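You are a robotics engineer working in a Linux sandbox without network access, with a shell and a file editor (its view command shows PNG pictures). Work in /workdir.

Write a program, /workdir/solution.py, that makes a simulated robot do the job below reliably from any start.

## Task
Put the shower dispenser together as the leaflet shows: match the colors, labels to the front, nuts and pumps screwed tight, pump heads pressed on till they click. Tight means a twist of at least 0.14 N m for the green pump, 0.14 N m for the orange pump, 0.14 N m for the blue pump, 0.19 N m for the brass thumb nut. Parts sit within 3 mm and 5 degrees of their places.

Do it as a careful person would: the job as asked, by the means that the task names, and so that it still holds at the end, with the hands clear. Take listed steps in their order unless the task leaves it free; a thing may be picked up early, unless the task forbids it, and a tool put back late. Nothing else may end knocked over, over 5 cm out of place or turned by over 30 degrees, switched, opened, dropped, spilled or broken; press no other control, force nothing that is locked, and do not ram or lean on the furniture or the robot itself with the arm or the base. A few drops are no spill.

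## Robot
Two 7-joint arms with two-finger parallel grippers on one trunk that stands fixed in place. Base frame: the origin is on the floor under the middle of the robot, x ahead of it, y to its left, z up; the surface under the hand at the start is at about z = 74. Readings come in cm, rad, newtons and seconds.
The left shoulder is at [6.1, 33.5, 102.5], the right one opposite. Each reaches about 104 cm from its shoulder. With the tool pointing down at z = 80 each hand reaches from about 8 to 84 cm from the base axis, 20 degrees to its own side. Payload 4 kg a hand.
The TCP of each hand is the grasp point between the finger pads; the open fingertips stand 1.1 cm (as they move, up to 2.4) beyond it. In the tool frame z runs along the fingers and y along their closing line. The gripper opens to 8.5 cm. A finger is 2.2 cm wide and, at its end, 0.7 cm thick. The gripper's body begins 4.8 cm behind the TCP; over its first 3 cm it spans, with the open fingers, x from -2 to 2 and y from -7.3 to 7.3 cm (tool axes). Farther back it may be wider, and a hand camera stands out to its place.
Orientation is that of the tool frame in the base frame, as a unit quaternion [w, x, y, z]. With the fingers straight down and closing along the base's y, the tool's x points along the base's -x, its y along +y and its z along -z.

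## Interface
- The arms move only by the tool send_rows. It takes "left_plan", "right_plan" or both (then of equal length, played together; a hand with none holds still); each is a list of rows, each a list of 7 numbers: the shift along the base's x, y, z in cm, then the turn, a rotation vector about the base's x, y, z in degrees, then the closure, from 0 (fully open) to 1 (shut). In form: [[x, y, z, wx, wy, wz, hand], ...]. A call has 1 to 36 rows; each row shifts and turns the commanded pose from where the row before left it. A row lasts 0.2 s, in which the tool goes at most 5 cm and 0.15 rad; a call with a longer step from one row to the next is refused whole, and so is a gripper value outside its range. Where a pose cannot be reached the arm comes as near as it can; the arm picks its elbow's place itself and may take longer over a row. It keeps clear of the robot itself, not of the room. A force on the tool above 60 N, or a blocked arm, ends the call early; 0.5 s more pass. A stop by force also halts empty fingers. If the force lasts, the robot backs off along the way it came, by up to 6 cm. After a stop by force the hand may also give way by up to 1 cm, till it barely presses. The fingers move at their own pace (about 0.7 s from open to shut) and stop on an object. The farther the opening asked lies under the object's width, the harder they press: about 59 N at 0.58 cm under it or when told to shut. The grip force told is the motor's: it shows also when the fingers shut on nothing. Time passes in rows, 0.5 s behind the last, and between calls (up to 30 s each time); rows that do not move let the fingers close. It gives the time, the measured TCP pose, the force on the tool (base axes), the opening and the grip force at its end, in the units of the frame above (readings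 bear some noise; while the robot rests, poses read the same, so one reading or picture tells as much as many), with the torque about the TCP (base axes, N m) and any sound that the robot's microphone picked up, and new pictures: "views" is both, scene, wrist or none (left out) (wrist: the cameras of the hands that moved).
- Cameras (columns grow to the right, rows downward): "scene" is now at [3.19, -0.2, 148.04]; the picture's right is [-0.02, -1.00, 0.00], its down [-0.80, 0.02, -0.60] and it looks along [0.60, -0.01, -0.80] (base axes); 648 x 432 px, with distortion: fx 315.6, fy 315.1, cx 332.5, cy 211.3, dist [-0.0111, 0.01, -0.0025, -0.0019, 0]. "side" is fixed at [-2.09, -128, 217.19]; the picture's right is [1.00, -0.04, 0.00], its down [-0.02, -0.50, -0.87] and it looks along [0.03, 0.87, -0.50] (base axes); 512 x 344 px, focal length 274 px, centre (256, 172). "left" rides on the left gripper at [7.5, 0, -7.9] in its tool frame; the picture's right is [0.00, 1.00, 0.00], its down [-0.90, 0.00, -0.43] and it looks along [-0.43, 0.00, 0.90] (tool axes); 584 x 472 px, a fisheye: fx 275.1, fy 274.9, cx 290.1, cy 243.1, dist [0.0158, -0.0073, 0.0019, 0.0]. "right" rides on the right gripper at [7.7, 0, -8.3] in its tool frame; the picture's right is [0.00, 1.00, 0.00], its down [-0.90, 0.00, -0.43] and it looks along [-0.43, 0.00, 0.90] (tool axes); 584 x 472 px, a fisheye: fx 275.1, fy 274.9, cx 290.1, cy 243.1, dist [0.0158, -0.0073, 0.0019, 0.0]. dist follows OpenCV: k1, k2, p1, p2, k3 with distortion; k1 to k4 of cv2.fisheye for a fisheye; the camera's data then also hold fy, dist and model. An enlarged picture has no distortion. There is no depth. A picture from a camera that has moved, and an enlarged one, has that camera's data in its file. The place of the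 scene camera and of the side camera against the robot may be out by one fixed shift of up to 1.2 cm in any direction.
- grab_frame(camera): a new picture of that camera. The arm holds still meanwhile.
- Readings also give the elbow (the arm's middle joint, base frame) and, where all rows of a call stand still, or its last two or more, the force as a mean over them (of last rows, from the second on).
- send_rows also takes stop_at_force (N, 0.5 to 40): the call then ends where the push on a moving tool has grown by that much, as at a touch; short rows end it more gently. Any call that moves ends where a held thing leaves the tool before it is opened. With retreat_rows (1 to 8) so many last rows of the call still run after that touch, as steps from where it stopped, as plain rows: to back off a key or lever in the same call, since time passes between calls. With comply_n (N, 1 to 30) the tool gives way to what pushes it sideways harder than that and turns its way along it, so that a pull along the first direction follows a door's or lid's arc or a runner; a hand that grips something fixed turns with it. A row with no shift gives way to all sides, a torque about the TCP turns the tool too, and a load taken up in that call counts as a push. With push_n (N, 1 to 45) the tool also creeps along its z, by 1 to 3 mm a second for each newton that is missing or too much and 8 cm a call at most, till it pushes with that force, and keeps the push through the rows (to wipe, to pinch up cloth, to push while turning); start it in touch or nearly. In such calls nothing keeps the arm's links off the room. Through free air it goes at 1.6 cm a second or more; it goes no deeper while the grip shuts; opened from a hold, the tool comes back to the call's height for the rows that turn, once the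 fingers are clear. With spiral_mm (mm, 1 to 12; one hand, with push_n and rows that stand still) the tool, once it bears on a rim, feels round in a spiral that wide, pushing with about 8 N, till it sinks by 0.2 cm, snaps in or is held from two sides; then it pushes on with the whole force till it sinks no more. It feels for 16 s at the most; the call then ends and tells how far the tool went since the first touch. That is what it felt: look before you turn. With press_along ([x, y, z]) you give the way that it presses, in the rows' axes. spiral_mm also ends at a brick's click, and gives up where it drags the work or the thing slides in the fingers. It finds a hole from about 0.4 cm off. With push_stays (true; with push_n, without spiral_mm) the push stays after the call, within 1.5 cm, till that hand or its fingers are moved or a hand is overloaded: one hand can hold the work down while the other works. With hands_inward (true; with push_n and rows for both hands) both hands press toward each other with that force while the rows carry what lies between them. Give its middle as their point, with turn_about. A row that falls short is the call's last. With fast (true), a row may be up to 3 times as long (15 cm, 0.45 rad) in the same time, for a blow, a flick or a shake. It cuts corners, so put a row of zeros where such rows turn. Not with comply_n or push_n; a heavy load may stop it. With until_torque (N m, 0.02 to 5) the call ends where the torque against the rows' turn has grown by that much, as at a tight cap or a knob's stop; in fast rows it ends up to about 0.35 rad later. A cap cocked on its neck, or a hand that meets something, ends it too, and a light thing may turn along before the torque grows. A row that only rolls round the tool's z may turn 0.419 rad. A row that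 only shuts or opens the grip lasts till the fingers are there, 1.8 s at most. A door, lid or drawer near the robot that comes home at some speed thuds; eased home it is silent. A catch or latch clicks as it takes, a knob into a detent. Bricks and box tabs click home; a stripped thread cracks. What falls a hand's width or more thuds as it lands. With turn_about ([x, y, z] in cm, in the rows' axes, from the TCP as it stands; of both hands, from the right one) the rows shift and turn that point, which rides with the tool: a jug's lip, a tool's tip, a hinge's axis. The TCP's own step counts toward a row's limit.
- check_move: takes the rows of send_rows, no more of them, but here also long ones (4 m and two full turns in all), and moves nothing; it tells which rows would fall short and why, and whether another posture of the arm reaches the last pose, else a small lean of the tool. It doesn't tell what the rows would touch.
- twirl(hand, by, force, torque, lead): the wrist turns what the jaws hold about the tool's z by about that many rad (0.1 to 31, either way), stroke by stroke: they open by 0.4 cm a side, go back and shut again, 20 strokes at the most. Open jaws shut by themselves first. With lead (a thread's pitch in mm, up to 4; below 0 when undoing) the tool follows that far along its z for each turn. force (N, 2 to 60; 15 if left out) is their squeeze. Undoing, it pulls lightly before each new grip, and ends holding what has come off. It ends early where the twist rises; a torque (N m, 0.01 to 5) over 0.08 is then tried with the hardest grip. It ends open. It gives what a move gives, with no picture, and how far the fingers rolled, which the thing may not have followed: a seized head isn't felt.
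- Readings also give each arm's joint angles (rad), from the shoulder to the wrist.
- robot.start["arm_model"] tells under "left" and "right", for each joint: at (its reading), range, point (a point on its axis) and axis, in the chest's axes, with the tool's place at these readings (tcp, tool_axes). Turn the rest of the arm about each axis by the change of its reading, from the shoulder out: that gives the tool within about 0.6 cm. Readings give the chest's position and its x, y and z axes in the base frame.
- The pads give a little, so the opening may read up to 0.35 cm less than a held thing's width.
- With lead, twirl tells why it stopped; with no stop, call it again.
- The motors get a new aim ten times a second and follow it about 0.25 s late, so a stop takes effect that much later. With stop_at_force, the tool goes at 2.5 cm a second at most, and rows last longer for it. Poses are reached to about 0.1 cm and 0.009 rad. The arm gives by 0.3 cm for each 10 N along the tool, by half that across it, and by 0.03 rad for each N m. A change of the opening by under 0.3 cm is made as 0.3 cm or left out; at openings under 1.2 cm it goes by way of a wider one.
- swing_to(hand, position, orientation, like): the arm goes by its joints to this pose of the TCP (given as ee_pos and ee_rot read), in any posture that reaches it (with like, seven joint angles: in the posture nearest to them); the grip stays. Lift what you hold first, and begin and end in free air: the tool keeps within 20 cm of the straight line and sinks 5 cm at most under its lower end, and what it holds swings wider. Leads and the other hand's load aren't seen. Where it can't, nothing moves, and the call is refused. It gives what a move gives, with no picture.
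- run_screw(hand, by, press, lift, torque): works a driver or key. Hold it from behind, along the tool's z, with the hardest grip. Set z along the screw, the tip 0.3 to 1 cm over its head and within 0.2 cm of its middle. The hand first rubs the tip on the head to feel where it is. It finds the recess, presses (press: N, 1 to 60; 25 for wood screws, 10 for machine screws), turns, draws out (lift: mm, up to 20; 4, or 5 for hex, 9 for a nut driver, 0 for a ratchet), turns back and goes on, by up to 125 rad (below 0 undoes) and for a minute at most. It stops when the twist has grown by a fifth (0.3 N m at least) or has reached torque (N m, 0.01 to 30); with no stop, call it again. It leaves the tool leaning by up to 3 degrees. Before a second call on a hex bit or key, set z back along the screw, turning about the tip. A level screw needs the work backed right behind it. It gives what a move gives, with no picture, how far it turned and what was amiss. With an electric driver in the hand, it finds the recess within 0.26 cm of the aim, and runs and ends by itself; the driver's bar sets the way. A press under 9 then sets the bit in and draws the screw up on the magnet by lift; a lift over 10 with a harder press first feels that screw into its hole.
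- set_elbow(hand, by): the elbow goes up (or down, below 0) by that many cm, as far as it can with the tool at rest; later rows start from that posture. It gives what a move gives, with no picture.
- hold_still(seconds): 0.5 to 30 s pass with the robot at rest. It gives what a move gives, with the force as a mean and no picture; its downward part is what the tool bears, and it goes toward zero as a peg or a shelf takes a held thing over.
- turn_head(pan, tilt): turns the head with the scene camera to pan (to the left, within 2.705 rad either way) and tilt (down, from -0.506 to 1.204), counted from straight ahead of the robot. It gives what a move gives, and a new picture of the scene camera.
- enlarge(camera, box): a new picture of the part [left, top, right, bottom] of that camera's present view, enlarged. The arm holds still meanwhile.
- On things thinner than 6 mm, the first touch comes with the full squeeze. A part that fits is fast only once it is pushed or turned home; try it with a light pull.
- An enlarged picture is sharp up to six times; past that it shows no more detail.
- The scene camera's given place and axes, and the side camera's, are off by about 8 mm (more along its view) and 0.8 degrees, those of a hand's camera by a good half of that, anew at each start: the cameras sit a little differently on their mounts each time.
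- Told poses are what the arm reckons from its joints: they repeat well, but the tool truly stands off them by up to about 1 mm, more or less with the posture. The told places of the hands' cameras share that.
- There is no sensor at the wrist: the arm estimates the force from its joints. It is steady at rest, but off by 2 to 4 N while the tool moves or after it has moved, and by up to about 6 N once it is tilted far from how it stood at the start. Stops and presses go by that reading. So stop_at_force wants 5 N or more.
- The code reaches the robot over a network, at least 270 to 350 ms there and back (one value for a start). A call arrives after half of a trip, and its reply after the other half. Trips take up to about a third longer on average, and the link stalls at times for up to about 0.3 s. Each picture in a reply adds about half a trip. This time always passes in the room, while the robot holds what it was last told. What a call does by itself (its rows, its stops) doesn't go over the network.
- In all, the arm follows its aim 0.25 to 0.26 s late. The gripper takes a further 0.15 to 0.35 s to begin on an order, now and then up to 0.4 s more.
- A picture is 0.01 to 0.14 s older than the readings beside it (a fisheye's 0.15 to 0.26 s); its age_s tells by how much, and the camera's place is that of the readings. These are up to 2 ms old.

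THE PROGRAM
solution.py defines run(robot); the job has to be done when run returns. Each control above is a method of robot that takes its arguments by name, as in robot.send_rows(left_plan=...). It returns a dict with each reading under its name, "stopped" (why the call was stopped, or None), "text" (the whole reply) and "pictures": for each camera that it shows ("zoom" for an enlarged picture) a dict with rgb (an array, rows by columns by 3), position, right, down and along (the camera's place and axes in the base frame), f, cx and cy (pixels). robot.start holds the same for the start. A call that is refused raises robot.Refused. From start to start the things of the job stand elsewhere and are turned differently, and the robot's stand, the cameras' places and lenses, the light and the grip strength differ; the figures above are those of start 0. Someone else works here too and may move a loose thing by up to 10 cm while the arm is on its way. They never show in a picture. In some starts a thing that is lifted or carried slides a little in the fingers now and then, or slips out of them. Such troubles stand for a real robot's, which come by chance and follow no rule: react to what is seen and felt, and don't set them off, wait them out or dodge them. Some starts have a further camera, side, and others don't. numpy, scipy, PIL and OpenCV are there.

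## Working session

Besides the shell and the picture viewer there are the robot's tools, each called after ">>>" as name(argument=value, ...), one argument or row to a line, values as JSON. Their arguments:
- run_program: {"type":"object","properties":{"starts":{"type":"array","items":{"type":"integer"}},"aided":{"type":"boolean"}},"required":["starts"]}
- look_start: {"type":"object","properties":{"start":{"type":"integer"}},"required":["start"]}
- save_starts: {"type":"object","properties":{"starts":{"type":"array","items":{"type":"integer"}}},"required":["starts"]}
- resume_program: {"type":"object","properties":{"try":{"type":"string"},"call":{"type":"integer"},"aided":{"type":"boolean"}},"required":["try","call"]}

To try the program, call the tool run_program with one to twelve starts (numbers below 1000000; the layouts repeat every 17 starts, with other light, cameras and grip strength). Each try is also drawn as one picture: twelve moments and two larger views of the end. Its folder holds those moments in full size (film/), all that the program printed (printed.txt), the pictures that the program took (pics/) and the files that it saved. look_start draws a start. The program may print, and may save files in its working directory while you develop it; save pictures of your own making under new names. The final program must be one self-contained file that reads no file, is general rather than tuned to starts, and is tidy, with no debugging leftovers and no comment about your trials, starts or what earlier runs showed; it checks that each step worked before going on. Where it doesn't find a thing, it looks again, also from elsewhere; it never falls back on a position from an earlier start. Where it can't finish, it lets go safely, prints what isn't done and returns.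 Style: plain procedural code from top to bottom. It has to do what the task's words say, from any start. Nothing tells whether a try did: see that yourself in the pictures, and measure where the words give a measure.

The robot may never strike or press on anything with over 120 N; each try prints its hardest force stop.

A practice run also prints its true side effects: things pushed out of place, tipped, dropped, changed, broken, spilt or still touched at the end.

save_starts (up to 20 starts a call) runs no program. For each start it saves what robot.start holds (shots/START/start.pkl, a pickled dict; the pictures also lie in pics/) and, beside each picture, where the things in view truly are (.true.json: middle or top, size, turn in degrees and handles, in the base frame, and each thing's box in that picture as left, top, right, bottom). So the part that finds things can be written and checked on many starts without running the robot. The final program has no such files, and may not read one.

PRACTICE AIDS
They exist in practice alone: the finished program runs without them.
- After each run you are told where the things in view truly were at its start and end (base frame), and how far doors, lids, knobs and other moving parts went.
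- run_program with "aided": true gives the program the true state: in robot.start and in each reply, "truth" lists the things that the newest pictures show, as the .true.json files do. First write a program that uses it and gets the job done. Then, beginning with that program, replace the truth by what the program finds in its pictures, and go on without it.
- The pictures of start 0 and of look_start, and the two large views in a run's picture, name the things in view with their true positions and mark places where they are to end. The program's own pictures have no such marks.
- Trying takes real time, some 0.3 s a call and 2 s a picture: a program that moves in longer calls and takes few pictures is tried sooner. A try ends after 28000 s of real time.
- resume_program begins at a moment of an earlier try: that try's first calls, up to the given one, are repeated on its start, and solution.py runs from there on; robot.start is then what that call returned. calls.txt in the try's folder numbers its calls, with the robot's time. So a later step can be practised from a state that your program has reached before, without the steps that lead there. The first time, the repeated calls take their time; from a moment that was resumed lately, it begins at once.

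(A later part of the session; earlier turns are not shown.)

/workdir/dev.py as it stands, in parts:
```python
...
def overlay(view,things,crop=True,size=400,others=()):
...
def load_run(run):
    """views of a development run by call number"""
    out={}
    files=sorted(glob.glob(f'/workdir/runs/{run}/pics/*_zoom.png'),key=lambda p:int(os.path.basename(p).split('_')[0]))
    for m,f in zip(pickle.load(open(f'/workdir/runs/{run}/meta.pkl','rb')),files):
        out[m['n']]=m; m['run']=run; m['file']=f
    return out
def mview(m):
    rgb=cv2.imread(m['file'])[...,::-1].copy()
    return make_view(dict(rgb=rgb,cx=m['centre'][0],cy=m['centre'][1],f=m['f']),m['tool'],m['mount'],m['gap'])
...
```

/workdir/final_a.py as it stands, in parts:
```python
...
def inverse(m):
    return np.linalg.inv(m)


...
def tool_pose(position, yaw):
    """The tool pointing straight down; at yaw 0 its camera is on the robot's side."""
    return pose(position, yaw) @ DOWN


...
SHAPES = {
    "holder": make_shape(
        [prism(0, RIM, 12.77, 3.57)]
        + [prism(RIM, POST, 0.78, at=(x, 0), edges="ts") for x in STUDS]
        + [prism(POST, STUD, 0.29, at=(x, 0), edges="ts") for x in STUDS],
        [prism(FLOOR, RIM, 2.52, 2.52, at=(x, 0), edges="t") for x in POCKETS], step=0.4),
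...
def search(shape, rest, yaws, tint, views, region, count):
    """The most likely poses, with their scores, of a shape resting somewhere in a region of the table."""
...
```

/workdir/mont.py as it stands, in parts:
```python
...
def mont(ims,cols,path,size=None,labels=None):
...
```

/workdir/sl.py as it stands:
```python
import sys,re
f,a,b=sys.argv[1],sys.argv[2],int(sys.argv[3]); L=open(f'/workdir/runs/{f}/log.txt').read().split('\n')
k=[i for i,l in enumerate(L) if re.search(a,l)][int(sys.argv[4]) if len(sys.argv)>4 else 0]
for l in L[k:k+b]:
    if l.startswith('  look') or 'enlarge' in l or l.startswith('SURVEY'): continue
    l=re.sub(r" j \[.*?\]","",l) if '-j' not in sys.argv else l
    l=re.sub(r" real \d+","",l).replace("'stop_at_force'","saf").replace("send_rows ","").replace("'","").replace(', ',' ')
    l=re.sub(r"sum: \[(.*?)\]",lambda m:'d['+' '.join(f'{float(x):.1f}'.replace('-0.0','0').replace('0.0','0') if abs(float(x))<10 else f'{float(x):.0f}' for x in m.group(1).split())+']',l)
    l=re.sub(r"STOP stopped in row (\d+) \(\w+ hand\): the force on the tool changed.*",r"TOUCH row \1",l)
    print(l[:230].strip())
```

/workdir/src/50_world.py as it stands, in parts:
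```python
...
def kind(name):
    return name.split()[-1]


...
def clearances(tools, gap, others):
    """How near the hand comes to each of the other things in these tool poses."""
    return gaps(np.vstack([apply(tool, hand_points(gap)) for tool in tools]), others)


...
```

```bash
cd /workdir && python3 sl.py 024_start64 "ITEM green pump\*" 30 | cut -c1-170; grep -n "SURVEY green pump" runs/024_start64/log.txt | cut -c1-200; echo; python3 sl.py 024_start90 "cost 7.44" 22 | cut -c1-200; echo; python3 sl.py 024_start90 "cost 1.86" 22 | cut -c1-200
```

```text
ITEM green pump* 663.9
194 l {n: 5 d[0 0 14 0 0 0]} t 665.8 p [55.28 2.83 108.0] yaw 117.1 lean 0.8 F [1.7 -3.1 -1.1] Tz 0.05 gap 3.89 0.0
195 swing_to l {position: [52.0 36.0 108.0] orientation: [0 1 0 0] like: [0 0.4 0 1.4 0 1.34 0]} t 668.3 p [51.96 36.05 108.0] yaw 180.0 lean 0.3 F [-0.3 1.2 0.7] Tz 0.12
196 r {n: 21 d[18 -22 -12 0.9 -2.2 -120]} t 674.2 p [69.47 -58.54 96.38] yaw 60.3 lean 1.5 F [0.6 -0.3 -0.5] Tz -0.03 gap 8.48 0.1
198 r {n: 21 d[6.0 5.4 -0.3 -12 -3.8 119]} t 679.8 p [75.4 -53.13 95.98] yaw 179.7 lean 8.6 F [1.1 -0.5 1.2] Tz 0.12 gap 8.48 0.1
200 r {n: 21 d[-5.3 4.0 0.3 -6.3 11 120]} t 685.4 p [69.99 -49.13 96.37] yaw -59.7 lean 0.3 F [1.0 -0.9 0.9] Tz 0.13 gap 8.48 0.0
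EXAMINE green pump [90:1.12 70:1.10 110:1.05]  missing
TROUBLE2 cannot make out how the green pump rests
202 r {n: 4 d[-0.3 0.1 12 -1.6 -6.3 0]} t 694.4 p [69.75 -49.08 107.87] yaw -60.0 lean 6.4 F [0.9 0.3 -0.2] Tz 0.11 gap 8.48 0.1
203 swing_to r {position: [52.0 -36.0 108.0] orientation: [0 1 0 0] like: [0 0.4 0 1.4 0 1.34 0]} t 701.9 p [52.07 -35.97 108.05] yaw -179.8 lean 0.2 F [1.2 1.0 0.4] Tz -
204 l {n: 1 d[0 0 0 0 0 0]} t 703.3 p [52.0 35.98 107.98] yaw 179.9 lean 0.2 F [1.1 0.2 -0.7] Tz -0.02 gap 5.29 0.1
205 l {n: 22 d[1.0 -5.0 0 -0.3 -0.2 -130]} t 709.2 p [52.92 31.04 108.0] yaw 49.8 lean 0.4 F [0.4 1.7 -1.7] Tz -0.09 gap 8.48 0.1
207 l {n: 25 d[3.1 -12 0 0.5 0.5 145]} t 715.6 p [56.05 18.99 108.02] yaw -164.8 lean 0.2 F [0.0 0.9 -1.5] Tz 0.07 gap 8.48 0.0
209 l {n: 17 d[-2.0 22 0 0.2 0.2 90]} t 720.4 p [53.94 40.94 107.98] yaw -74.8 lean 0.1 F [-0.5 -0.4 -2.2] Tz 0.06 gap 8.48 0.1
211 l {n: 2 d[0 0 0 0 0 0]} t 722.1 p [53.94 40.93 107.98] yaw -74.8 lean 0.2 F [-0.4 -0.3 -1.7] Tz 0.06 gap 8.48 0.1
212 swing_to l {position: [52.0 36.0 108.0] orientation: [0 1 0 0] like: [0 0.4 0 1.4 0 1.34 0]} t 727.7 p [52.02 35.98 107.97] yaw 179.8 lean 0.1 F [1.6 -0.9 -1.9] Tz -0
213 r {n: 22 d[1.0 5.0 0 0.2 0.3 130]} t 732.9 p [52.97 -31.1 108.03] yaw -50.2 lean 0.3 F [1.2 -0.7 -0.2] Tz -0.02 gap 8.48 0.1
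215 r {n: 25 d[3.0 12 0 -0.1 -0.4 -145]} t 739.3 p [56.01 -18.94 107.99] yaw 165.1 lean 0.1 F [0.9 0.4 0.0] Tz 0.08 gap 8.48 0.1
217 r {n: 17 d[-2.0 -22 0 -0.1 -0.1 -90]} t 744.1 p [54.04 -41.04 108.0] yaw 75.0 lean 0.2 F [1.5 0.0 -0.5] Tz 0.0 gap 8.48 0.2
34:SURVEY green pump [66.45, -49.07, 84.0] 1.93 err [-0.05, -0.07, -0.0] yaw 0.0 lean 0.0/0
196:SURVEY green pump [72.08, -55.35, 76.68] 1.48 err [6.34, -4.93, -5.81] lean 69.5/0
314:SURVEY green pump [66.42, -49.05, 83.98] 2.05 err [-0.08, -0.05, -0.02] yaw -0.0 lean 0.0/0
385:SURVEY green pump [55.24, -2.2, 88.78] 1.38 err [-11.08, 37.99, 6.13] lean 66.6/0
454:SURVEY green pump [55.42, -2.07, 89.02] 1.41 err [-10.88, 38.16, 6.59] lean 70.8/0
499:SURVEY green pump [55.4, -2.23, 89.49] 1.31 err [-10.9, 37.99, 7.13] lean 72.3/0
558:SURVEY green pump [55.39, -2.19, 89.08] 1.42 err [-10.92, 38.04, 6.61] lean 70.0/0

PLAN green pump right pitch 0.0 0.0 end [44.84 7.48 75.6] cost 7.44
167 r {n: 12 d[2.6 -2.0 -3.2 -0.7 -0.1 58]} t 565.4 p [67.89 -6.36 92.63] yaw -1.5 lean 0.4 F [0.5 1.1 0.2] Tz -0.01 gap 3.25 0.0
168 r {saf: 10 n: 5 d[0 0 -11 0.3 0.1 -0.3]} t 570.9 p [67.83 -6.38 81.84] yaw -1.9 lean 0.0 F [-0.2 0.6 0.5] Tz 0.12 gap 3.25 0.2
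FIT take green pump share [0.83] moved [-0.12 -0.0 -0.0] err [-0.59 -0.05 0.28] lean 90.2/90
170 r {saf: 8 n: 3 d[-0.1 0 -2.6 0 0 0]} t 573.7 p [67.72 -6.42 79.19] yaw -1.9 lean 0.1 F [-0.7 1.0 1.0] Tz 0.19 gap 3.25 0.2
171 r {n: 1 d[0 0 0 0 0 0]} t 575.5 p [67.85 -6.18 79.67] yaw -1.8 lean 0.6 F [0.4 2.8 4.4] Tz -0.21 gap 0.0 43.9
TROUBLE2 the right hand did not get the green pump
172 r {n: 1 d[0 0 0 0 0 0]} t 577.7 p [67.84 -6.18 79.68] yaw -1.8 lean 0.5 F [-0.3 0.7 -0.2] Tz -0.19 gap 1.41 0.0
173 r {n: 9 d[-0.3 -0.1 28 3.4 -7.8 0]} t 580.3 p [67.41 -6.51 107.53] yaw -1.7 lean 8.4 F [-0.3 1.3 0.4] Tz -0.04 gap 1.41 0.0
174 swing_to r {position: [52.0 -36.0 108.0] orientation: [0 1 0 0] like: [0 0.4 0 1.4 0 1.34 0]} t 588.6 p [52.0 -36.01 108.04] yaw 179.9 lean 0.3 F [-0.3 0.4 2.0] Tz -0.14 gap 1.41 0.1
175 l {n: 26 d[7.0 -12 0 0.1 -0.1 -155]} t 594.7 p [58.91 24.02 108.02] yaw 25.0 lean 0.1 F [-0.5 -1.1 0.7] Tz 0.19 gap 8.51 0.0
177 l {n: 25 d[3.1 -12 0 0.2 -0.1 145]} t 601.2 p [61.96 11.96 107.98] yaw 170.0 lean 0.3 F [-1.2 0.2 -1.9] Tz 0.22 gap 8.51 0.1
179 l {n: 17 d[-2.0 22 0 0.3 0 90]} t 606.0 p [60.0 33.96 108.02] yaw -99.7 lean 0.1 F [-1.4 -3.6 0.1] Tz 0.06 gap 8.51 0.0
181 l {n: 2 d[0 0 0 0 0 0]} t 607.8 p [60.0 33.94 108.01] yaw -99.7 lean 0.1 F [-1.6 -3.5 -0.1] Tz 0.04 gap 8.51 0.2
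182 swing_to l {position: [52.0 36.0 108.0] orientation: [0 1 0 0] like: [0 0.4 0 1.4 0 1.34 0]} t 612.8 p [51.96 36.0 108.05] yaw 180.0 lean 0.2 F [0.3 0.7 0.4] Tz -0.01 gap 8.51 0.0
183 r {n: 26 d[7.0 12 0 -0.1 0.5 155]} t 619.6 p [58.93 -24.08 107.99] yaw -25.1 lean 0.4 F [0.9 1.1 0.5] Tz 0.02 gap 8.51 0.1
185 r {n: 25 d[3.1 12 0 0.6 -0.3 -145]} t 626.0 p [62.0 -11.93 107.94] yaw -170.0 lean 0.1 F [-0.5 -0.3 0.8] Tz 0.1 gap 8.51 0.1

PLAN green pump right pitch 0.0 0.0 end [44.42 7.68 75.59] cost 1.86
245 r {n: 27 d[4.9 -6.9 -3.1 -0.6 -0.1 -164]} t 888.7 p [65.25 -11.02 92.56] yaw 136.3 lean 0.4 F [-1.0 1.5 0.6] Tz -0.03 gap 4.67 0.0
246 r {saf: 10 n: 5 d[0.2 0 -11 0 -0.4 -0.2]} t 894.2 p [65.44 -11.01 81.78] yaw 135.8 lean 0.1 F [-0.3 -0.1 0.0] Tz 0.21 gap 4.67 0.1
FIT take green pump share [0.87] moved [0.06 -0.09 -0.02] err [-0.01 -0.2 0.22] lean 90.1/90
248 r {saf: 8 n: 5 d[0 -0.1 -5.0 -0.1 0 0.3]} t 898.0 p [65.48 -11.09 76.76] yaw 136.3 lean 0.2 F [0.0 1.7 1.4] Tz 0.16 gap 4.67 0.1
249 r {n: 1 d[0 0 0 0 0 0]} t 900.1 p [65.44 -11.07 76.78] yaw 136.3 lean 0.2 F [-0.1 1.8 1.8] Tz 0.17 gap 3.12 54.1
250 r {n: 24 d[-21 20 16 -0.2 0 120]} t 902.3 p [63.98 -9.66 92.76] yaw 144.9 lean 0.2 F [0.3 0.6 -1.1] Tz 0.04 gap 0.0 38.6  STOP stopped in row 6 (right hand): the held thing left the tool; the comm
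TROUBLE the green pump slipped out of the right hand
TROUBLE2 the green pump slipped out of the right hand
251 r {n: 1 d[0 0 0 0 0 0]} t 903.7 p [63.98 -9.66 92.76] yaw 144.8 lean 0.1 F [0.2 0.7 -0.9] Tz 0.04 gap 1.41 0.2
252 r {n: 5 d[0 0 15 0.2 -0.5 0]} t 905.7 p [63.93 -9.69 108.02] yaw 144.8 lean 0.5 F [-0.4 2.0 -1.0] Tz 0.07 gap 1.41 0.0
253 swing_to r {position: [52.0 -36.0 108.0] orientation: [0 1 0 0] like: [0 0.4 0 1.4 0 1.34 0]} t 909.6 p [51.98 -36.01 108.01] yaw -179.9 lean 0.2 F [0.7 1.8 0.1] Tz 0.01 gap 1.41 0.1
254 l {n: 22 d[1.0 -5.0 0 0.4 0.1 -130]} t 914.9 p [52.93 31.12 107.93] yaw 50.1 lean 0.3 F [-2.6 -0.8 -1.7] Tz -0.06 gap 8.51 0.1
256 l {n: 25 d[3.1 -12 0.1 -0.3 0.4 145]} t 921.3 p [56.03 18.93 107.98] yaw -165.1 lean 0.1 F [-1.6 0.3 -0.8] Tz 0.17 gap 8.51 0.1
258 l {n: 17 d[-2.0 22 0 0.1 0.1 90]} t 926.1 p [54.02 41.11 108.0] yaw -75.2 lean 0.1 F [-2.2 -0.6 -0.7] Tz 0.0 gap 8.51 0.0
260 l {n: 2 d[0 0 0 0 0 0]} t 928.0 p [54.02 41.1 108.01] yaw -75.2 lean 0.1 F [-2.3 -0.7 -0.8] Tz 0.0 gap 8.51 0.0
261 swing_to l {position: [52.0 36.0 108.0] orientation: [0 1 0 0] like: [0 0.4 0 1.4 0 1.34 0]} t 933.5 p [52.01 35.99 108.02] yaw -179.7 lean 0.3 F [-2.6 1.4 0.3] Tz -0.1 gap 8.51 0.2
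262 r {n: 22 d[1.0 5.0 0 -0.3 0.2 130]} t 939.6 p [52.95 -31.04 108.0] yaw -50.2 lean 0.3 F [-1.0 0.2 -0.7] Tz 0.11 gap 8.51 0.0
```

```bash
cd /workdir && python3 sl.py 024_start90 "cost 4.89" 14 | cut -c1-200; echo;  python3 sl.py 024_start90 "cost 7.86" 14 | cut -c1-200; echo;  python3 sl.py 024_start90 "cost 6.33" 14 | cut -c1-200; echo; python3 sl.py 024_start92 "cost 6.93" 14 | cut -c1-200; echo; python3 sl.py 024_start88 "cost 25.81" 14 | cut -c1-200; echo; python3 sl.py 024_start88 "cost 10.4" 12 | cut -c1-200; python3 sl.py 024_start88 "cost 9.66" 12 | cut -c1-200;python3 sl.py 024_start88 "cost 12.42" 12 | cut -c1-200
```

```text
PLAN green pump right pitch 0.0 0.0 end [44.11 13.73 75.61] cost 4.89
274 r {n: 15 d[5.1 -6.4 -3.0 -0.1 0.2 -79]} t 1009.9 p [65.87 -9.73 92.66] yaw -138.8 lean 0.3 F [0.3 3.1 -0.5] Tz 0.07 gap 3.15 0.2
275 r {saf: 10 n: 5 d[0 0 -11 -0.1 -0.3 -0.3]} t 1015.5 p [65.88 -9.82 81.81] yaw -139.1 lean 0.3 F [0.0 0.7 -0.2] Tz 0.36 gap 3.15 0.1
FIT take green pump share [0.78] moved [0.09 0.03 -0.0] err [0.03 -0.08 0.21] lean 90.5/90
277 r {saf: 8 n: 3 d[0.1 0.1 -2.7 0.2 0.2 0.1]} t 1018.3 p [65.87 -9.74 79.15] yaw -139.1 lean 0.2 F [0.2 1.3 0.0] Tz 0.23 gap 3.15 0.1
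278 r {n: 1 d[0 0 0 0 0 0]} t 1020.0 p [66.04 -9.69 79.47] yaw -139.3 lean 0.5 F [1.4 0.6 3.3] Tz 0.06 gap 0.0 43.4
TROUBLE the right hand did not get the green pump
TROUBLE2 the right hand did not get the green pump
279 r {n: 1 d[0 0 0 0 0 0]} t 1021.9 p [66.04 -9.67 79.51] yaw -139.1 lean 0.3 F [0.6 0.8 0.3] Tz 0.04 gap 1.41 0.2
280 r {n: 9 d[-0.1 -0.1 28 1.3 -3.3 0]} t 1025.3 p [65.81 -9.72 107.44] yaw -139.0 lean 3.6 F [0.6 0.7 0.4] Tz 0.19 gap 1.41 0.1
281 swing_to r {position: [52.0 -36.0 108.0] orientation: [0 1 0 0] like: [0 0.4 0 1.4 0 1.34 0]} t 1029.4 p [52.03 -35.94 107.94] yaw 180.0 lean 0.1 F [0.9 1.3 0.5] Tz 0.06 gap 1.41 0.0
282 l {n: 26 d[7.0 -12 0 -0.4 -0.1 -155]} t 1035.5 p [58.96 24.01 107.99] yaw 25.1 lean 0.3 F [-1.6 -0.3 -0.9] Tz 0.07 gap 8.51 0.0

PLAN green pump right pitch 15.0 15.0 end [43.97 7.75 75.6] cost 7.86
195 r {n: 21 d[2.8 -1.9 -3.2 15 -16 -120]} t 690.8 p [68.27 -6.66 92.43] yaw 178.2 lean 14.8 F [-0.6 2.5 0.1] Tz 0.0 gap 3.15 0.1
196 r {saf: 10 n: 5 d[-0.1 0 -11 0 -0.2 0.3]} t 696.4 p [68.1 -6.65 81.7] yaw 178.7 lean 15.3 F [-1.3 0.9 0.6] Tz 0.09 gap 3.15 0.0
FIT take green pump share [0.84] moved [0.03 0.02 -0.0] err [0.06 -0.08 0.16] lean 90.2/90
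198 r {saf: 8 n: 3 d[0.1 0 -2.5 0 0.3 -0.3]} t 699.1 p [68.18 -6.67 79.2] yaw 178.2 lean 14.9 F [-0.4 1.6 0.4] Tz 0.12 gap 3.15 0.2
199 r {n: 1 d[0 0 0 0 0 0]} t 700.6 p [68.15 -6.69 79.18] yaw 178.3 lean 14.8 F [-0.6 1.5 0.6] Tz 0.12 gap 1.99 53.5
200 r {n: 14 d[-24 16 16 0 0 0.2]} t 704.3 p [44.0 8.85 95.21] yaw 178.3 lean 14.8 F [0.7 -0.1 -0.8] Tz 0.07 gap 1.99 53.9
201 r {saf: 10 n: 4 d[0 0 -7.2 0.1 0 0.2]} t 708.4 p [44.0 8.84 87.99] yaw 178.7 lean 14.8 F [1.5 1.2 0.6] Tz 0.03 gap 1.99 53.7
202 r {saf: 7 n: 8 d[0 0 -7.5 0.1 0 -0.3]} t 712.7 p [44.02 8.76 80.49] yaw 178.3 lean 14.8 F [-0.2 1.3 0.3] Tz 0.18 gap 1.99 53.5
203 r {saf: 6 n: 11 d[0 0.1 -2.7 0.1 0 0.2]} t 715.3 p [43.99 8.86 79.18] yaw 178.6 lean 14.8 F [-0.2 1.8 0.7] Tz 0.18 gap 1.99 53.6  TOUCH row 9
204 r {n: 1 d[0 0 0 0 0 0]} t 716.8 p [43.99 8.86 79.18] yaw 178.6 lean 14.8 F [-0.2 1.9 0.5] Tz 0.17 gap 3.19 0.1
205 r {n: 6 d[0 0 5.0 0 0 0]} t 718.8 p [43.98 8.9 84.17] yaw 178.6 lean 14.8 F [-0.9 2.1 -0.1] Tz -0.18 gap 3.19 0.1
206 r {n: 7 d[0 0 24 0 0 0]} t 721.1 p [43.94 8.85 108.01] yaw 178.7 lean 14.7 F [-0.9 1.3 -1.2] Tz 0.14 gap 3.19 0.0

PLAN green pump left pitch 15.0 15.0 end [42.8 10.75 75.6] cost 6.33
302 r {n: 5 d[0 0 12 0.5 -0.9 0]} t 1124.6 p [60.86 -3.18 107.98] yaw -60.3 lean 0.7 F [0.3 0.6 -1.0] Tz 0.21 gap 8.51 0.0
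303 swing_to r {position: [52.0 -36.0 108.0] orientation: [0 1 0 0] like: [0 0.4 0 1.4 0 1.34 0]} t 1129.8 p [52.03 -35.96 107.97] yaw -179.8 lean 0.2 F [-0.6 2.0 -1.7] Tz -0.04 gap 8.51 0.0
304 l {n: 15 d[14 -46 -15 -6.3 -15 -43]} t 1134.3 p [65.9 -10.04 92.53] yaw 136.0 lean 14.9 F [-1.5 -2.9 -2.3] Tz 0.11 gap 4.71 0.0
305 l {saf: 10 n: 5 d[0 0.1 -11 0.1 -0.1 0.2]} t 1139.9 p [65.93 -9.87 81.62] yaw 136.1 lean 14.9 F [-1.8 -1.1 -0.7] Tz 0.25 gap 4.71 0.0
FIT take green pump share [0.85] moved [0.14 -0.0 -0.01] err [0.06 -0.07 0.3] lean 90.3/90
307 l {saf: 8 n: 5 d[0.1 -0.1 -4.8 0.1 -0.2 0.2]} t 1143.5 p [66.04 -10.02 76.81] yaw 136.5 lean 15.3 F [-1.2 0.4 -0.1] Tz 0.13 gap 4.71 0.1
308 l {n: 1 d[0 0 0 0 0 0]} t 1145.7 p [66.05 -10.02 76.84] yaw 136.4 lean 14.9 F [-0.8 -1.1 -1.2] Tz 0.23 gap 3.08 53.4
309 l {n: 20 d[-24 20 16 -0.2 5.0 -90]} t 1150.6 p [41.86 9.68 92.89] yaw 46.2 lean 15.0 F [1.0 -1.5 -0.8] Tz 0.0 gap 3.08 54.4
310 l {saf: 10 n: 4 d[0 0.1 -7.3 -0.1 -0.2 0.1]} t 1154.7 p [41.85 9.83 85.61] yaw 46.2 lean 15.2 F [-0.4 -1.0 0.0] Tz 0.15 gap 3.08 53.5
311 l {saf: 7 n: 8 d[0 0 -7.5 0.4 0.1 0]} t 1159.0 p [41.88 9.8 78.14] yaw 46.2 lean 14.7 F [-0.1 0.0 -1.2] Tz 0.22 gap 3.08 54.1
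312 l {saf: 6 n: 11 d[0 0 -2.7 -0.1 0.3 0]} t 1161.6 p [41.86 9.83 76.74] yaw 46.4 lean 15.0 F [-1.1 1.1 -1.1] Tz 0.19 gap 3.08 54.1  TOUCH row 9
313 l {n: 1 d[0 0 0 0 0 0]} t 1163.2 p [41.87 9.82 76.74] yaw 46.4 lean 15.1 F [-0.6 0.9 -1.5] Tz 0.17 gap 4.67 0.1

PLAN green pump right pitch 0.0 0.0 end [42.55 0.95 75.71] cost 6.93
330 r {n: 13 d[0.7 -6.5 -4.1 0 -0.1 66]} t 1328.3 p [58.96 -26.14 92.44] yaw 6.0 lean 0.1 F [0.3 -0.4 0.1] Tz 0.08 gap 4.72 0.1
331 r {saf: 10 n: 5 d[0 0.1 -11 -0.1 0 0.1]} t 1333.9 p [58.98 -25.99 81.59] yaw 6.0 lean 0.1 F [1.3 -2.0 2.1] Tz 0.12 gap 4.72 0.1
FIT take green pump share [0.8] moved [0.05 -0.0 0.01] err [-0.06 -0.22 -0.33] lean 94.1/95
333 r {saf: 8 n: 5 d[0 -0.1 -5.1 -0.1 0 -0.1]} t 1337.7 p [59.11 -26.09 77.65] yaw 5.7 lean 0.6 F [1.7 -0.7 2.2] Tz 0.21 gap 4.72 0.0  TOUCH row 5
TROUBLE the right hand met something beside the green pump
TROUBLE2 the right hand met something beside the green pump
334 r {n: 1 d[0 0 0 0 0 0]} t 1339.2 p [58.98 -26.13 77.7] yaw 5.7 lean 0.2 F [1.3 0.0 1.1] Tz 0.05 gap 6.12 0.1
335 r {n: 9 d[0 0 30 0 0 0]} t 1342.7 p [59.09 -26.12 107.87] yaw 5.8 lean 0.1 F [-0.8 0.6 1.5] Tz 0.08 gap 6.12 0.0
336 swing_to r {position: [52.0 -36.0 108.0] orientation: [0 1 0 0] like: [0 0.4 0 1.4 0 1.34 0]} t 1351.6 p [52.01 -35.98 107.93] yaw -179.9 lean 0.3 F [3.1 -1.5 0.6] Tz -0.02 gap 6.12 0.1
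337 l {n: 26 d[7.0 -12 -0.1 0 -0.3 -155]} t 1357.7 p [58.9 24.04 108.0] yaw 25.2 lean 0.2 F [0.8 1.0 0.4] Tz -0.01 gap 8.48 0.0
339 l {n: 25 d[3.1 -12 0 0.2 0.1 145]} t 1364.2 p [61.95 11.89 108.01] yaw 169.9 lean 0.3 F [0.2 0.7 -0.3] Tz -0.02 gap 8.48 0.0

PLAN first nut left pitch 15.0 15.0 end [56.0 18.0 75.53] cost 25.81
282 l {n: 23 d[1.7 -2.7 13 17 -12 -109]} t 939.5 p [49.39 4.35 95.86] yaw -170.1 lean 15.1 F [-2.3 1.4 -3.6] Tz -0.28 gap 3.92 0.1
283 l {saf: 10 n: 6 d[-0.1 0 -16 0 0.1 0.1]} t 947.1 p [49.25 4.42 79.94] yaw -170.1 lean 15.1 F [-0.3 0.5 -0.6] Tz -0.07 gap 3.92 0.1
FIT take first nut share [0.92] moved [-0.01 0.0 0.01] err [-0.01 -0.04 0.14] lean 180.0/180
285 l {saf: 8 n: 4 d[0 -0.1 -3.3 0 0.1 0.1]} t 950.4 p [49.35 4.31 76.78] yaw -169.5 lean 15.3 F [-3.5 1.3 -3.0] Tz -0.16 gap 3.92 0.0  TOUCH row 4
TROUBLE the left hand met something beside the first nut
TROUBLE2 the left hand met something beside the first nut
286 l {n: 1 d[0 0 0 0 0 0]} t 951.8 p [49.36 4.36 76.94] yaw -169.7 lean 15.0 F [-0.1 0.8 0.7] Tz -0.11 gap 5.31 0.0
287 l {n: 9 d[0 0 31 0 0 0]} t 955.2 p [49.36 4.32 107.87] yaw -169.7 lean 14.9 F [-1.4 -0.4 -3.5] Tz -0.07 gap 5.31 0.1
288 swing_to l {position: [52.0 36.0 108.0] orientation: [0 1 0 0] like: [0 0.4 0 1.4 0 1.34 0]} t 959.7 p [51.94 35.97 108.02] yaw -179.8 lean 0.2 F [-0.5 -1.5 -3.5] Tz -0.15 gap 5.31 0.1
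289 l {n: 30 d[1.1 -19 0 0.1 0.3 -180]} t 967.2 p [53.09 17.12 108.0] yaw -0.2 lean 0.3 F [-1.6 0.8 -1.7] Tz -0.11 gap 8.53 0.0
291 l {n: 25 d[2.9 -12 0 -0.4 0.1 145]} t 973.6 p [55.95 4.97 107.97] yaw 144.9 lean 0.3 F [-0.1 2.2 -1.6] Tz -0.09 gap 8.53 0.1

PLAN orange pump left pitch 0.0 0.0 end [43.21 22.45 75.6] cost 10.4
178 r {n: 5 d[0 0 12 0 0 0]} t 617.6 p [58.17 -0.62 107.99] yaw -60.2 lean 0.2 F [-0.2 -0.2 0.1] Tz -0.08 gap 8.53 0.1
179 swing_to r {position: [52.0 -36.0 108.0] orientation: [0 1 0 0] like: [0 0.4 0 1.4 0 1.34 0]} t 622.6 p [52.03 -36.0 108.05] yaw -179.8 lean 0.2 F [-0.2 -0.3 2.1] Tz -0.17 gap 8.53 0.1
180 l {n: 14 d[8.9 -44 -12 -0.7 -1.2 -5.8]} t 627.5 p [60.93 -8.16 95.92] yaw 174.5 lean 1.5 F [0.0 0.3 -4.3] Tz -0.25 gap 3.19 0.1
181 l {saf: 10 n: 6 d[0 0 -14 0.9 1.2 -0.1]} t 634.4 p [60.88 -8.1 81.61] yaw 174.0 lean 0.3 F [0.0 -0.4 -1.0] Tz 0.0 gap 3.19 0.1
FIT take orange pump share [0.69] moved [-0.02 -0.01 0.01] err [-0.3 -0.05 0.03] lean 90.3/90
183 l {saf: 8 n: 3 d[0 -0.1 -2.6 -0.2 0.1 0.2]} t 637.2 p [60.89 -8.16 78.94] yaw 174.3 lean 0.3 F [-1.0 0.8 -1.0] Tz -0.02 gap 3.19 0.1
184 l {n: 1 d[0 0 0 0 0 0]} t 638.6 p [60.88 -8.15 78.94] yaw 174.3 lean 0.3 F [-1.1 1.0 -0.9] Tz -0.02 gap 2.0 43.8
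185 l {n: 15 d[-18 30 19 0.8 -0.5 -30]} t 642.8 p [42.59 21.57 98.4] yaw 144.3 lean 0.2 F [0.3 -1.3 -1.6] Tz -0.22 gap 2.0 43.6
186 l {saf: 10 n: 5 d[0 0 -10 0.2 0 0.1]} t 648.2 p [42.56 21.57 87.9] yaw 144.4 lean 0.5 F [-1.8 0.7 -0.3] Tz -0.25 gap 2.0 43.5
187 l {saf: 7 n: 8 d[0 0 -7.5 -0.4 0.1 0]} t 652.5 p [42.55 21.62 80.4] yaw 144.3 lean 0.2 F [-1.5 1.9 -0.9] Tz -0.04 gap 2.0 44.1
PLAN green pump right pitch 0.0 0.0 end [43.36 22.39 75.59] cost 9.66
109 r {n: 5 d[4.3 -7.2 0.1 -0.3 -3.0 8.4]} t 384.8 p [76.29 -32.16 95.43] yaw -51.4 lean 3.1 F [-2.0 0.0 1.5] Tz -0.14 gap 4.73 0.1
110 r {saf: 10 n: 6 d[0.2 0.1 -14 -0.3 3.1 -0.2]} t 391.7 p [76.43 -32.03 81.49] yaw -52.0 lean 0.1 F [-2.3 0.7 0.9] Tz -0.23 gap 4.73 0.1
FIT take green pump share [0.81] moved [0.03 0.03 0.0] err [0.1 -0.08 0.0] lean 89.9/90
112 r {saf: 8 n: 5 d[0.1 0 -5.0 0.1 -0.1 0.3]} t 395.4 p [76.49 -32.04 76.39] yaw -51.4 lean 0.2 F [-2.3 1.6 2.2] Tz -0.11 gap 4.73 0.1
113 r {n: 1 d[0 0 0 0 0 0]} t 397.4 p [76.49 -32.03 76.44] yaw -51.4 lean 0.2 F [-2.5 1.4 1.9] Tz -0.1 gap 3.07 44.3
114 r {n: 22 d[-34 53 16 0.8 0 -60]} t 402.8 p [42.82 21.15 92.58] yaw -111.8 lean 0.2 F [-1.8 0.2 1.3] Tz -0.26 gap 3.07 44.0
115 r {saf: 10 n: 4 d[0.1 0.1 -7.0 -0.3 0.2 0.1]} t 406.9 p [42.89 21.21 85.59] yaw -111.8 lean 0.6 F [-1.1 -1.1 1.0] Tz -0.18 gap 3.07 43.9
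116 r {saf: 7 n: 8 d[0 0 -7.6 0.3 -0.3 0.1]} t 411.1 p [42.9 21.2 78.04] yaw -111.8 lean 0.2 F [-1.2 0.3 0.9] Tz -0.08 gap 3.07 43.9
117 r {saf: 6 n: 11 d[0 0 -2.7 -0.3 0.2 0.1]} t 414.0 p [42.87 21.24 76.43] yaw -111.1 lean 0.4 F [-1.8 0.1 2.1] Tz -0.28 gap 3.07 44.3  TOUCH row 10
118 r {n: 1 d[0 0 0 0 0 0]} t 415.4 p [42.87 21.24 76.42] yaw -111.1 lean 0.3 F [-2.4 0.0 0.3] Tz -0.16 gap 4.67 0.1
PLAN blue pump right pitch 0.0 0.0 end [42.56 23.1 75.61] cost 12.42
425 r {n: 19 d[2.6 -2.1 0.4 -0.4 -0.3 -106]} t 1497.2 p [43.57 -23.85 95.91] yaw -165.9 lean 0.2 F [-2.9 1.2 1.6] Tz -0.17 gap 3.25 0.1
426 r {saf: 10 n: 6 d[0 0 -14 0.1 0.1 -0.2]} t 1504.1 p [43.57 -23.81 81.54] yaw -165.7 lean 0.3 F [-0.6 1.3 2.2] Tz 0.01 gap 3.25 0.1
FIT take blue pump share [0.71] moved [-0.01 -0.01 0.01] err [-0.4 0.03 -0.06] lean 90.7/90
428 r {saf: 8 n: 3 d[0 0 -2.7 0.2 0.1 0.1]} t 1506.9 p [43.56 -23.81 78.83] yaw -165.7 lean 0.5 F [-2.1 0.3 0.2] Tz 0.04 gap 3.25 0.0
429 r {n: 1 d[0 0 0 0 0 0]} t 1508.5 p [43.54 -23.81 78.83] yaw -165.7 lean 0.5 F [-1.9 0.2 0.3] Tz 0.03 gap 2.0 44.1
430 r {n: 25 d[-1.7 46 20 -0.1 -0.4 120]} t 1514.4 p [41.74 22.27 98.44] yaw -46.2 lean 0.1 F [-1.5 2.2 1.0] Tz -0.12 gap 2.0 43.8
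431 r {saf: 10 n: 5 d[0.1 0.1 -11 -0.2 -0.4 0.1]} t 1519.9 p [41.84 22.25 87.81] yaw -46.2 lean 0.5 F [-0.6 0.6 0.9] Tz -0.12 gap 2.0 43.9
432 r {saf: 7 n: 8 d[0 0.1 -7.4 -0.1 0.1 0.1]} t 1524.1 p [41.79 22.47 80.41] yaw -45.6 lean 0.7 F [-0.9 1.0 1.1] Tz -0.15 gap 2.0 44.1
433 r {saf: 6 n: 11 d[0 -0.1 -2.7 0.3 0 -0.4]} t 1527.0 p [41.78 22.29 78.82] yaw -46.2 lean 0.5 F [-1.6 0.5 2.0] Tz -0.1 gap 2.0 43.4  TOUCH row 10
434 r {n: 1 d[0 0 0 0 0 0]} t 1528.4 p [41.78 22.29 78.81] yaw -46.2 lean 0.5 F [-1.4 0.5 1.7] Tz -0.1 gap 3.19 0.0
```

```bash
cd /workdir && grep -h "^EXAMINE" runs/*/log.txt | python3 -c "
import sys,re
R=[]
for l in sys.stdin:
    m=[float(x) for x in re.findall(r':(\d\.\d\d)',l)]
    e=re.search(r'err \[(.*?)\]',l)
    if not m: continue
    e=[float(x) for x in e.group(1).split(',')] if e else None
    R.append((max(m),l.split()[2] if l.split()[1]!='bar' else 'bar',e,l.strip().split()[-1]))
for r in sorted(R,key=lambda r:r[0]):
    if r[0]<1.92 and r[0]>1.44: print(r)
print(len(R))
"; ls runs/024_start92/pics | tail -8; grep -n "cost 6.93" -A6 runs/024_start92/log.txt | grep look
```

```text
(1.48, 'pump', None, 'missing')
(1.49, 'nut', None, 'missing')
(1.49, 'nut', None, 'missing')
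(1.49, 'pump', None, 'missing')
(1.51, 'pump', [-11.96, 37.7, -5.73], '69.9/0')
(1.54, 'pump', None, 'missing')
(1.55, 'nut', [8.14, 4.81, -12.51], '94.6/0')
(1.56, 'pump', [3.48, -2.23, -7.02], '89.9/0')
(1.59, 'pump', [-0.0, -0.11, -1.17], '99.5/111')
(1.62, 'pump', [-12.25, 37.87, -5.87], '69.2/0')
(1.66, 'bottle', [-0.27, 0.09, -0.99], '0.8/0')
(1.66, 'bar', [0.24, 0.12, -0.1], '1.3/4')
(1.66, 'pump', [-0.1, -0.21, -0.32], '94.6/95')
(1.67, 'bottle', [-0.16, 0.28, -1.0], '1.0/0')
(1.68, 'bottle', [-0.32, 0.03, -0.98], '0.7/0')
(1.7, 'bottle', [-0.22, 0.07, -0.94], '0.5/0')
(1.71, 'bottle', [-0.25, 0.04, -0.95], '0.5/0')
(1.72, 'pump', [-0.11, -0.22, -0.34], '94.1/95')
(1.72, 'pump', [-0.06, -0.2, -0.29], '95.4/95')
(1.75, 'pump', [-0.09, -0.19, -0.31], '94.9/95')
(1.77, 'nut', [-0.16, 0.08, -0.03], '180.0/180')
(1.78, 'head', [-0.17, 0.16, -0.06], '0.0/0')
(1.82, 'head', [0.09, 0.13, -0.02], '180.0/180')
(1.83, 'pump', [-0.28, -0.12, -0.13], '98.6/99')
(1.85, 'head', [0.43, 0.0, 0.15], '84.9/85')
(1.86, 'pump', [-0.31, -0.13, -0.25], '98.3/99')
(1.89, 'pump', [0.13, 0.52, -0.16], '89.7/90')
(1.9, 'pump', [-0.46, -0.04, 0.28], '90.2/90')
(1.91, 'pump', [0.13, 0.52, -0.15], '90.6/90')
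(1.91, 'head', [-0.12, -0.37, 0.38], '85.1/85')
(1.91, 'head', [-0.33, 0.08, 0.27], '84.6/85')
134
458_zoom.json
458_zoom.png
460_zoom.json
460_zoom.png
462_zoom.json
462_zoom.png
465_zoom.json
465_zoom.png
523-  look 332 take
```

```bash
cd /workdir && cat mont.py; sed -n 20,60p dev.py; ls runs/024_start92/pics | grep png | wc -l; python3 - <<'E'
import pickle
M=pickle.load(open('/workdir/runs/024_start92/meta.pkl','rb'))
print([(i,m['n'],m['tag']) for i,m in enumerate(M) if 315<m['n']<336])
E
```

```text
import cv2, numpy as np
def mont(ims,cols,path,size=None,labels=None):
    out=[]
    for k,i in enumerate(ims):
        i=np.ascontiguousarray(i)
        if i.ndim==2: i=np.dstack([i]*3)
        if size: i=cv2.resize(i,(size,int(size*i.shape[0]/i.shape[1])),interpolation=cv2.INTER_AREA if size<i.shape[1] else cv2.INTER_CUBIC)
        if labels: i=i.copy(); cv2.putText(i,str(labels[k]),(4,16),0,0.55,(255,0,255),2)
        out.append(i)
    H=max(i.shape[0] for i in out); W=max(i.shape[1] for i in out)
    out=[np.pad(i,((0,H-i.shape[0]),(0,W-i.shape[1]),(0,0))) for i in out]
    while len(out)%cols: out.append(np.zeros_like(out[0]))
    m=np.vstack([np.hstack(out[r:r+cols]) for r in range(0,len(out),cols)])
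    cv2.imwrite(path,m[...,::-1])
        P,T=edges_in_view(view,shape,place,others); pts.append(project(view,apply(place,P)))
    pts=np.vstack(pts); im=view['rgb']; o=np.zeros(2); zoom=1
    if crop and len(pts):
        c=(pts.min(0)+pts.max(0))/2; h=(pts.max(0)-pts.min(0)).max()/2+8
        o=c-h; zoom=size/(2*h)
        im=cv2.warpAffine(im,np.array([[zoom,0,-o[0]*zoom],[0,zoom,-o[1]*zoom]]),(size,size),flags=cv2.INTER_CUBIC)
    else: im=im.copy()
    for u in (pts-o)*zoom: cv2.circle(im,(int(u[0]*16),int(u[1]*16)),18,(255,0,0) ,-1,cv2.LINE_AA,4)
    return im
def load_run(run):
    """views of a development run by call number"""
    out={}
    files=sorted(glob.glob(f'/workdir/runs/{run}/pics/*_zoom.png'),key=lambda p:int(os.path.basename(p).split('_')[0]))
    for m,f in zip(pickle.load(open(f'/workdir/runs/{run}/meta.pkl','rb')),files):
        out[m['n']]=m; m['run']=run; m['file']=f
    return out
def mview(m):
    rgb=cv2.imread(m['file'])[...,::-1].copy()
    return make_view(dict(rgb=rgb,cx=m['centre'][0],cy=m['centre'][1],f=m['f']),m['tool'],m['mount'],m['gap'])
def tname(t):
    k=t['name'].split()[-1]
    return (t['name'].split()[0]+' '+k) if k in('bottle','pump') else k
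135
[(94, 319, 'survey'), (95, 321, 'survey'), (96, 323, 'survey'), (97, 325, 'examine'), (98, 327, 'examine'), (99, 329, 'examine'), (100, 332, 'take')]
```

```bash
cd /workdir && python3 - <<'E'
from dev import *
M=load_run('024_start92'); T=M[332]['things']
ims=[]
for n in (325,327,329,332):
    v=mview(M[n]); ims.append(overlay(v,[(SHAPES['pump'],T['green pump']),(SHAPES['stand'],T['stand'])],crop=False))
mont(ims,2,'pics/p92.png',size=560)
print(np.round(T['stand'],2)); print(np.round(inverse(T['stand'])@T['green pump'],2))
print([t for t in M[332]['truth'] if 'stand' in t['name'] or 'green pump' in t['name']])
tool=tool_pose((59.11,-26.09,77.65),5.7)
for n in T:
    print(n,np.round(clearances([tool],4.7,[(SHAPES[kind(n)],T[n])]),2),end='; ')
E
```

```text
[[ -0.12  -0.99  -0.    64.59]
 [  0.99  -0.12   0.   -28.35]
 [ -0.    -0.     1.    73.99]
 [  0.     0.     0.     1.  ]]
[[-0.   -1.    0.01  2.92]
 [-0.07  0.01  1.    4.02]
 [-1.   -0.   -0.07  1.63]
 [ 0.    0.    0.    1.  ]]
[{'name': 'green pump', 'centre': [62.1, -25.8, 75.9], 'size': [3.2, 3.2, 11.9], 'yaw': 120.0, 'tilt': 95, 'foot_top_z': [73.6, 78.3]}, {'name': 'pump drying stand', 'centre': [64.3, -28.4, 79.0], 'size': [17.0, 7.0, 10.0], 'yaw': -83.0, 'tilt': 0, 'foot_top_z': [74.0, 84.0]}]
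leaflet [3.]; holder [3.]; orange bottle [3.]; blue bottle [3.]; green bottle [3.]; bar [3.]; stand [0.73]; first nut [3.]; second nut [3.]; orange pump [1.4]; blue pump [1.54]; orange head [3.]; blue head [3.]; green pump [0.71]; 
```

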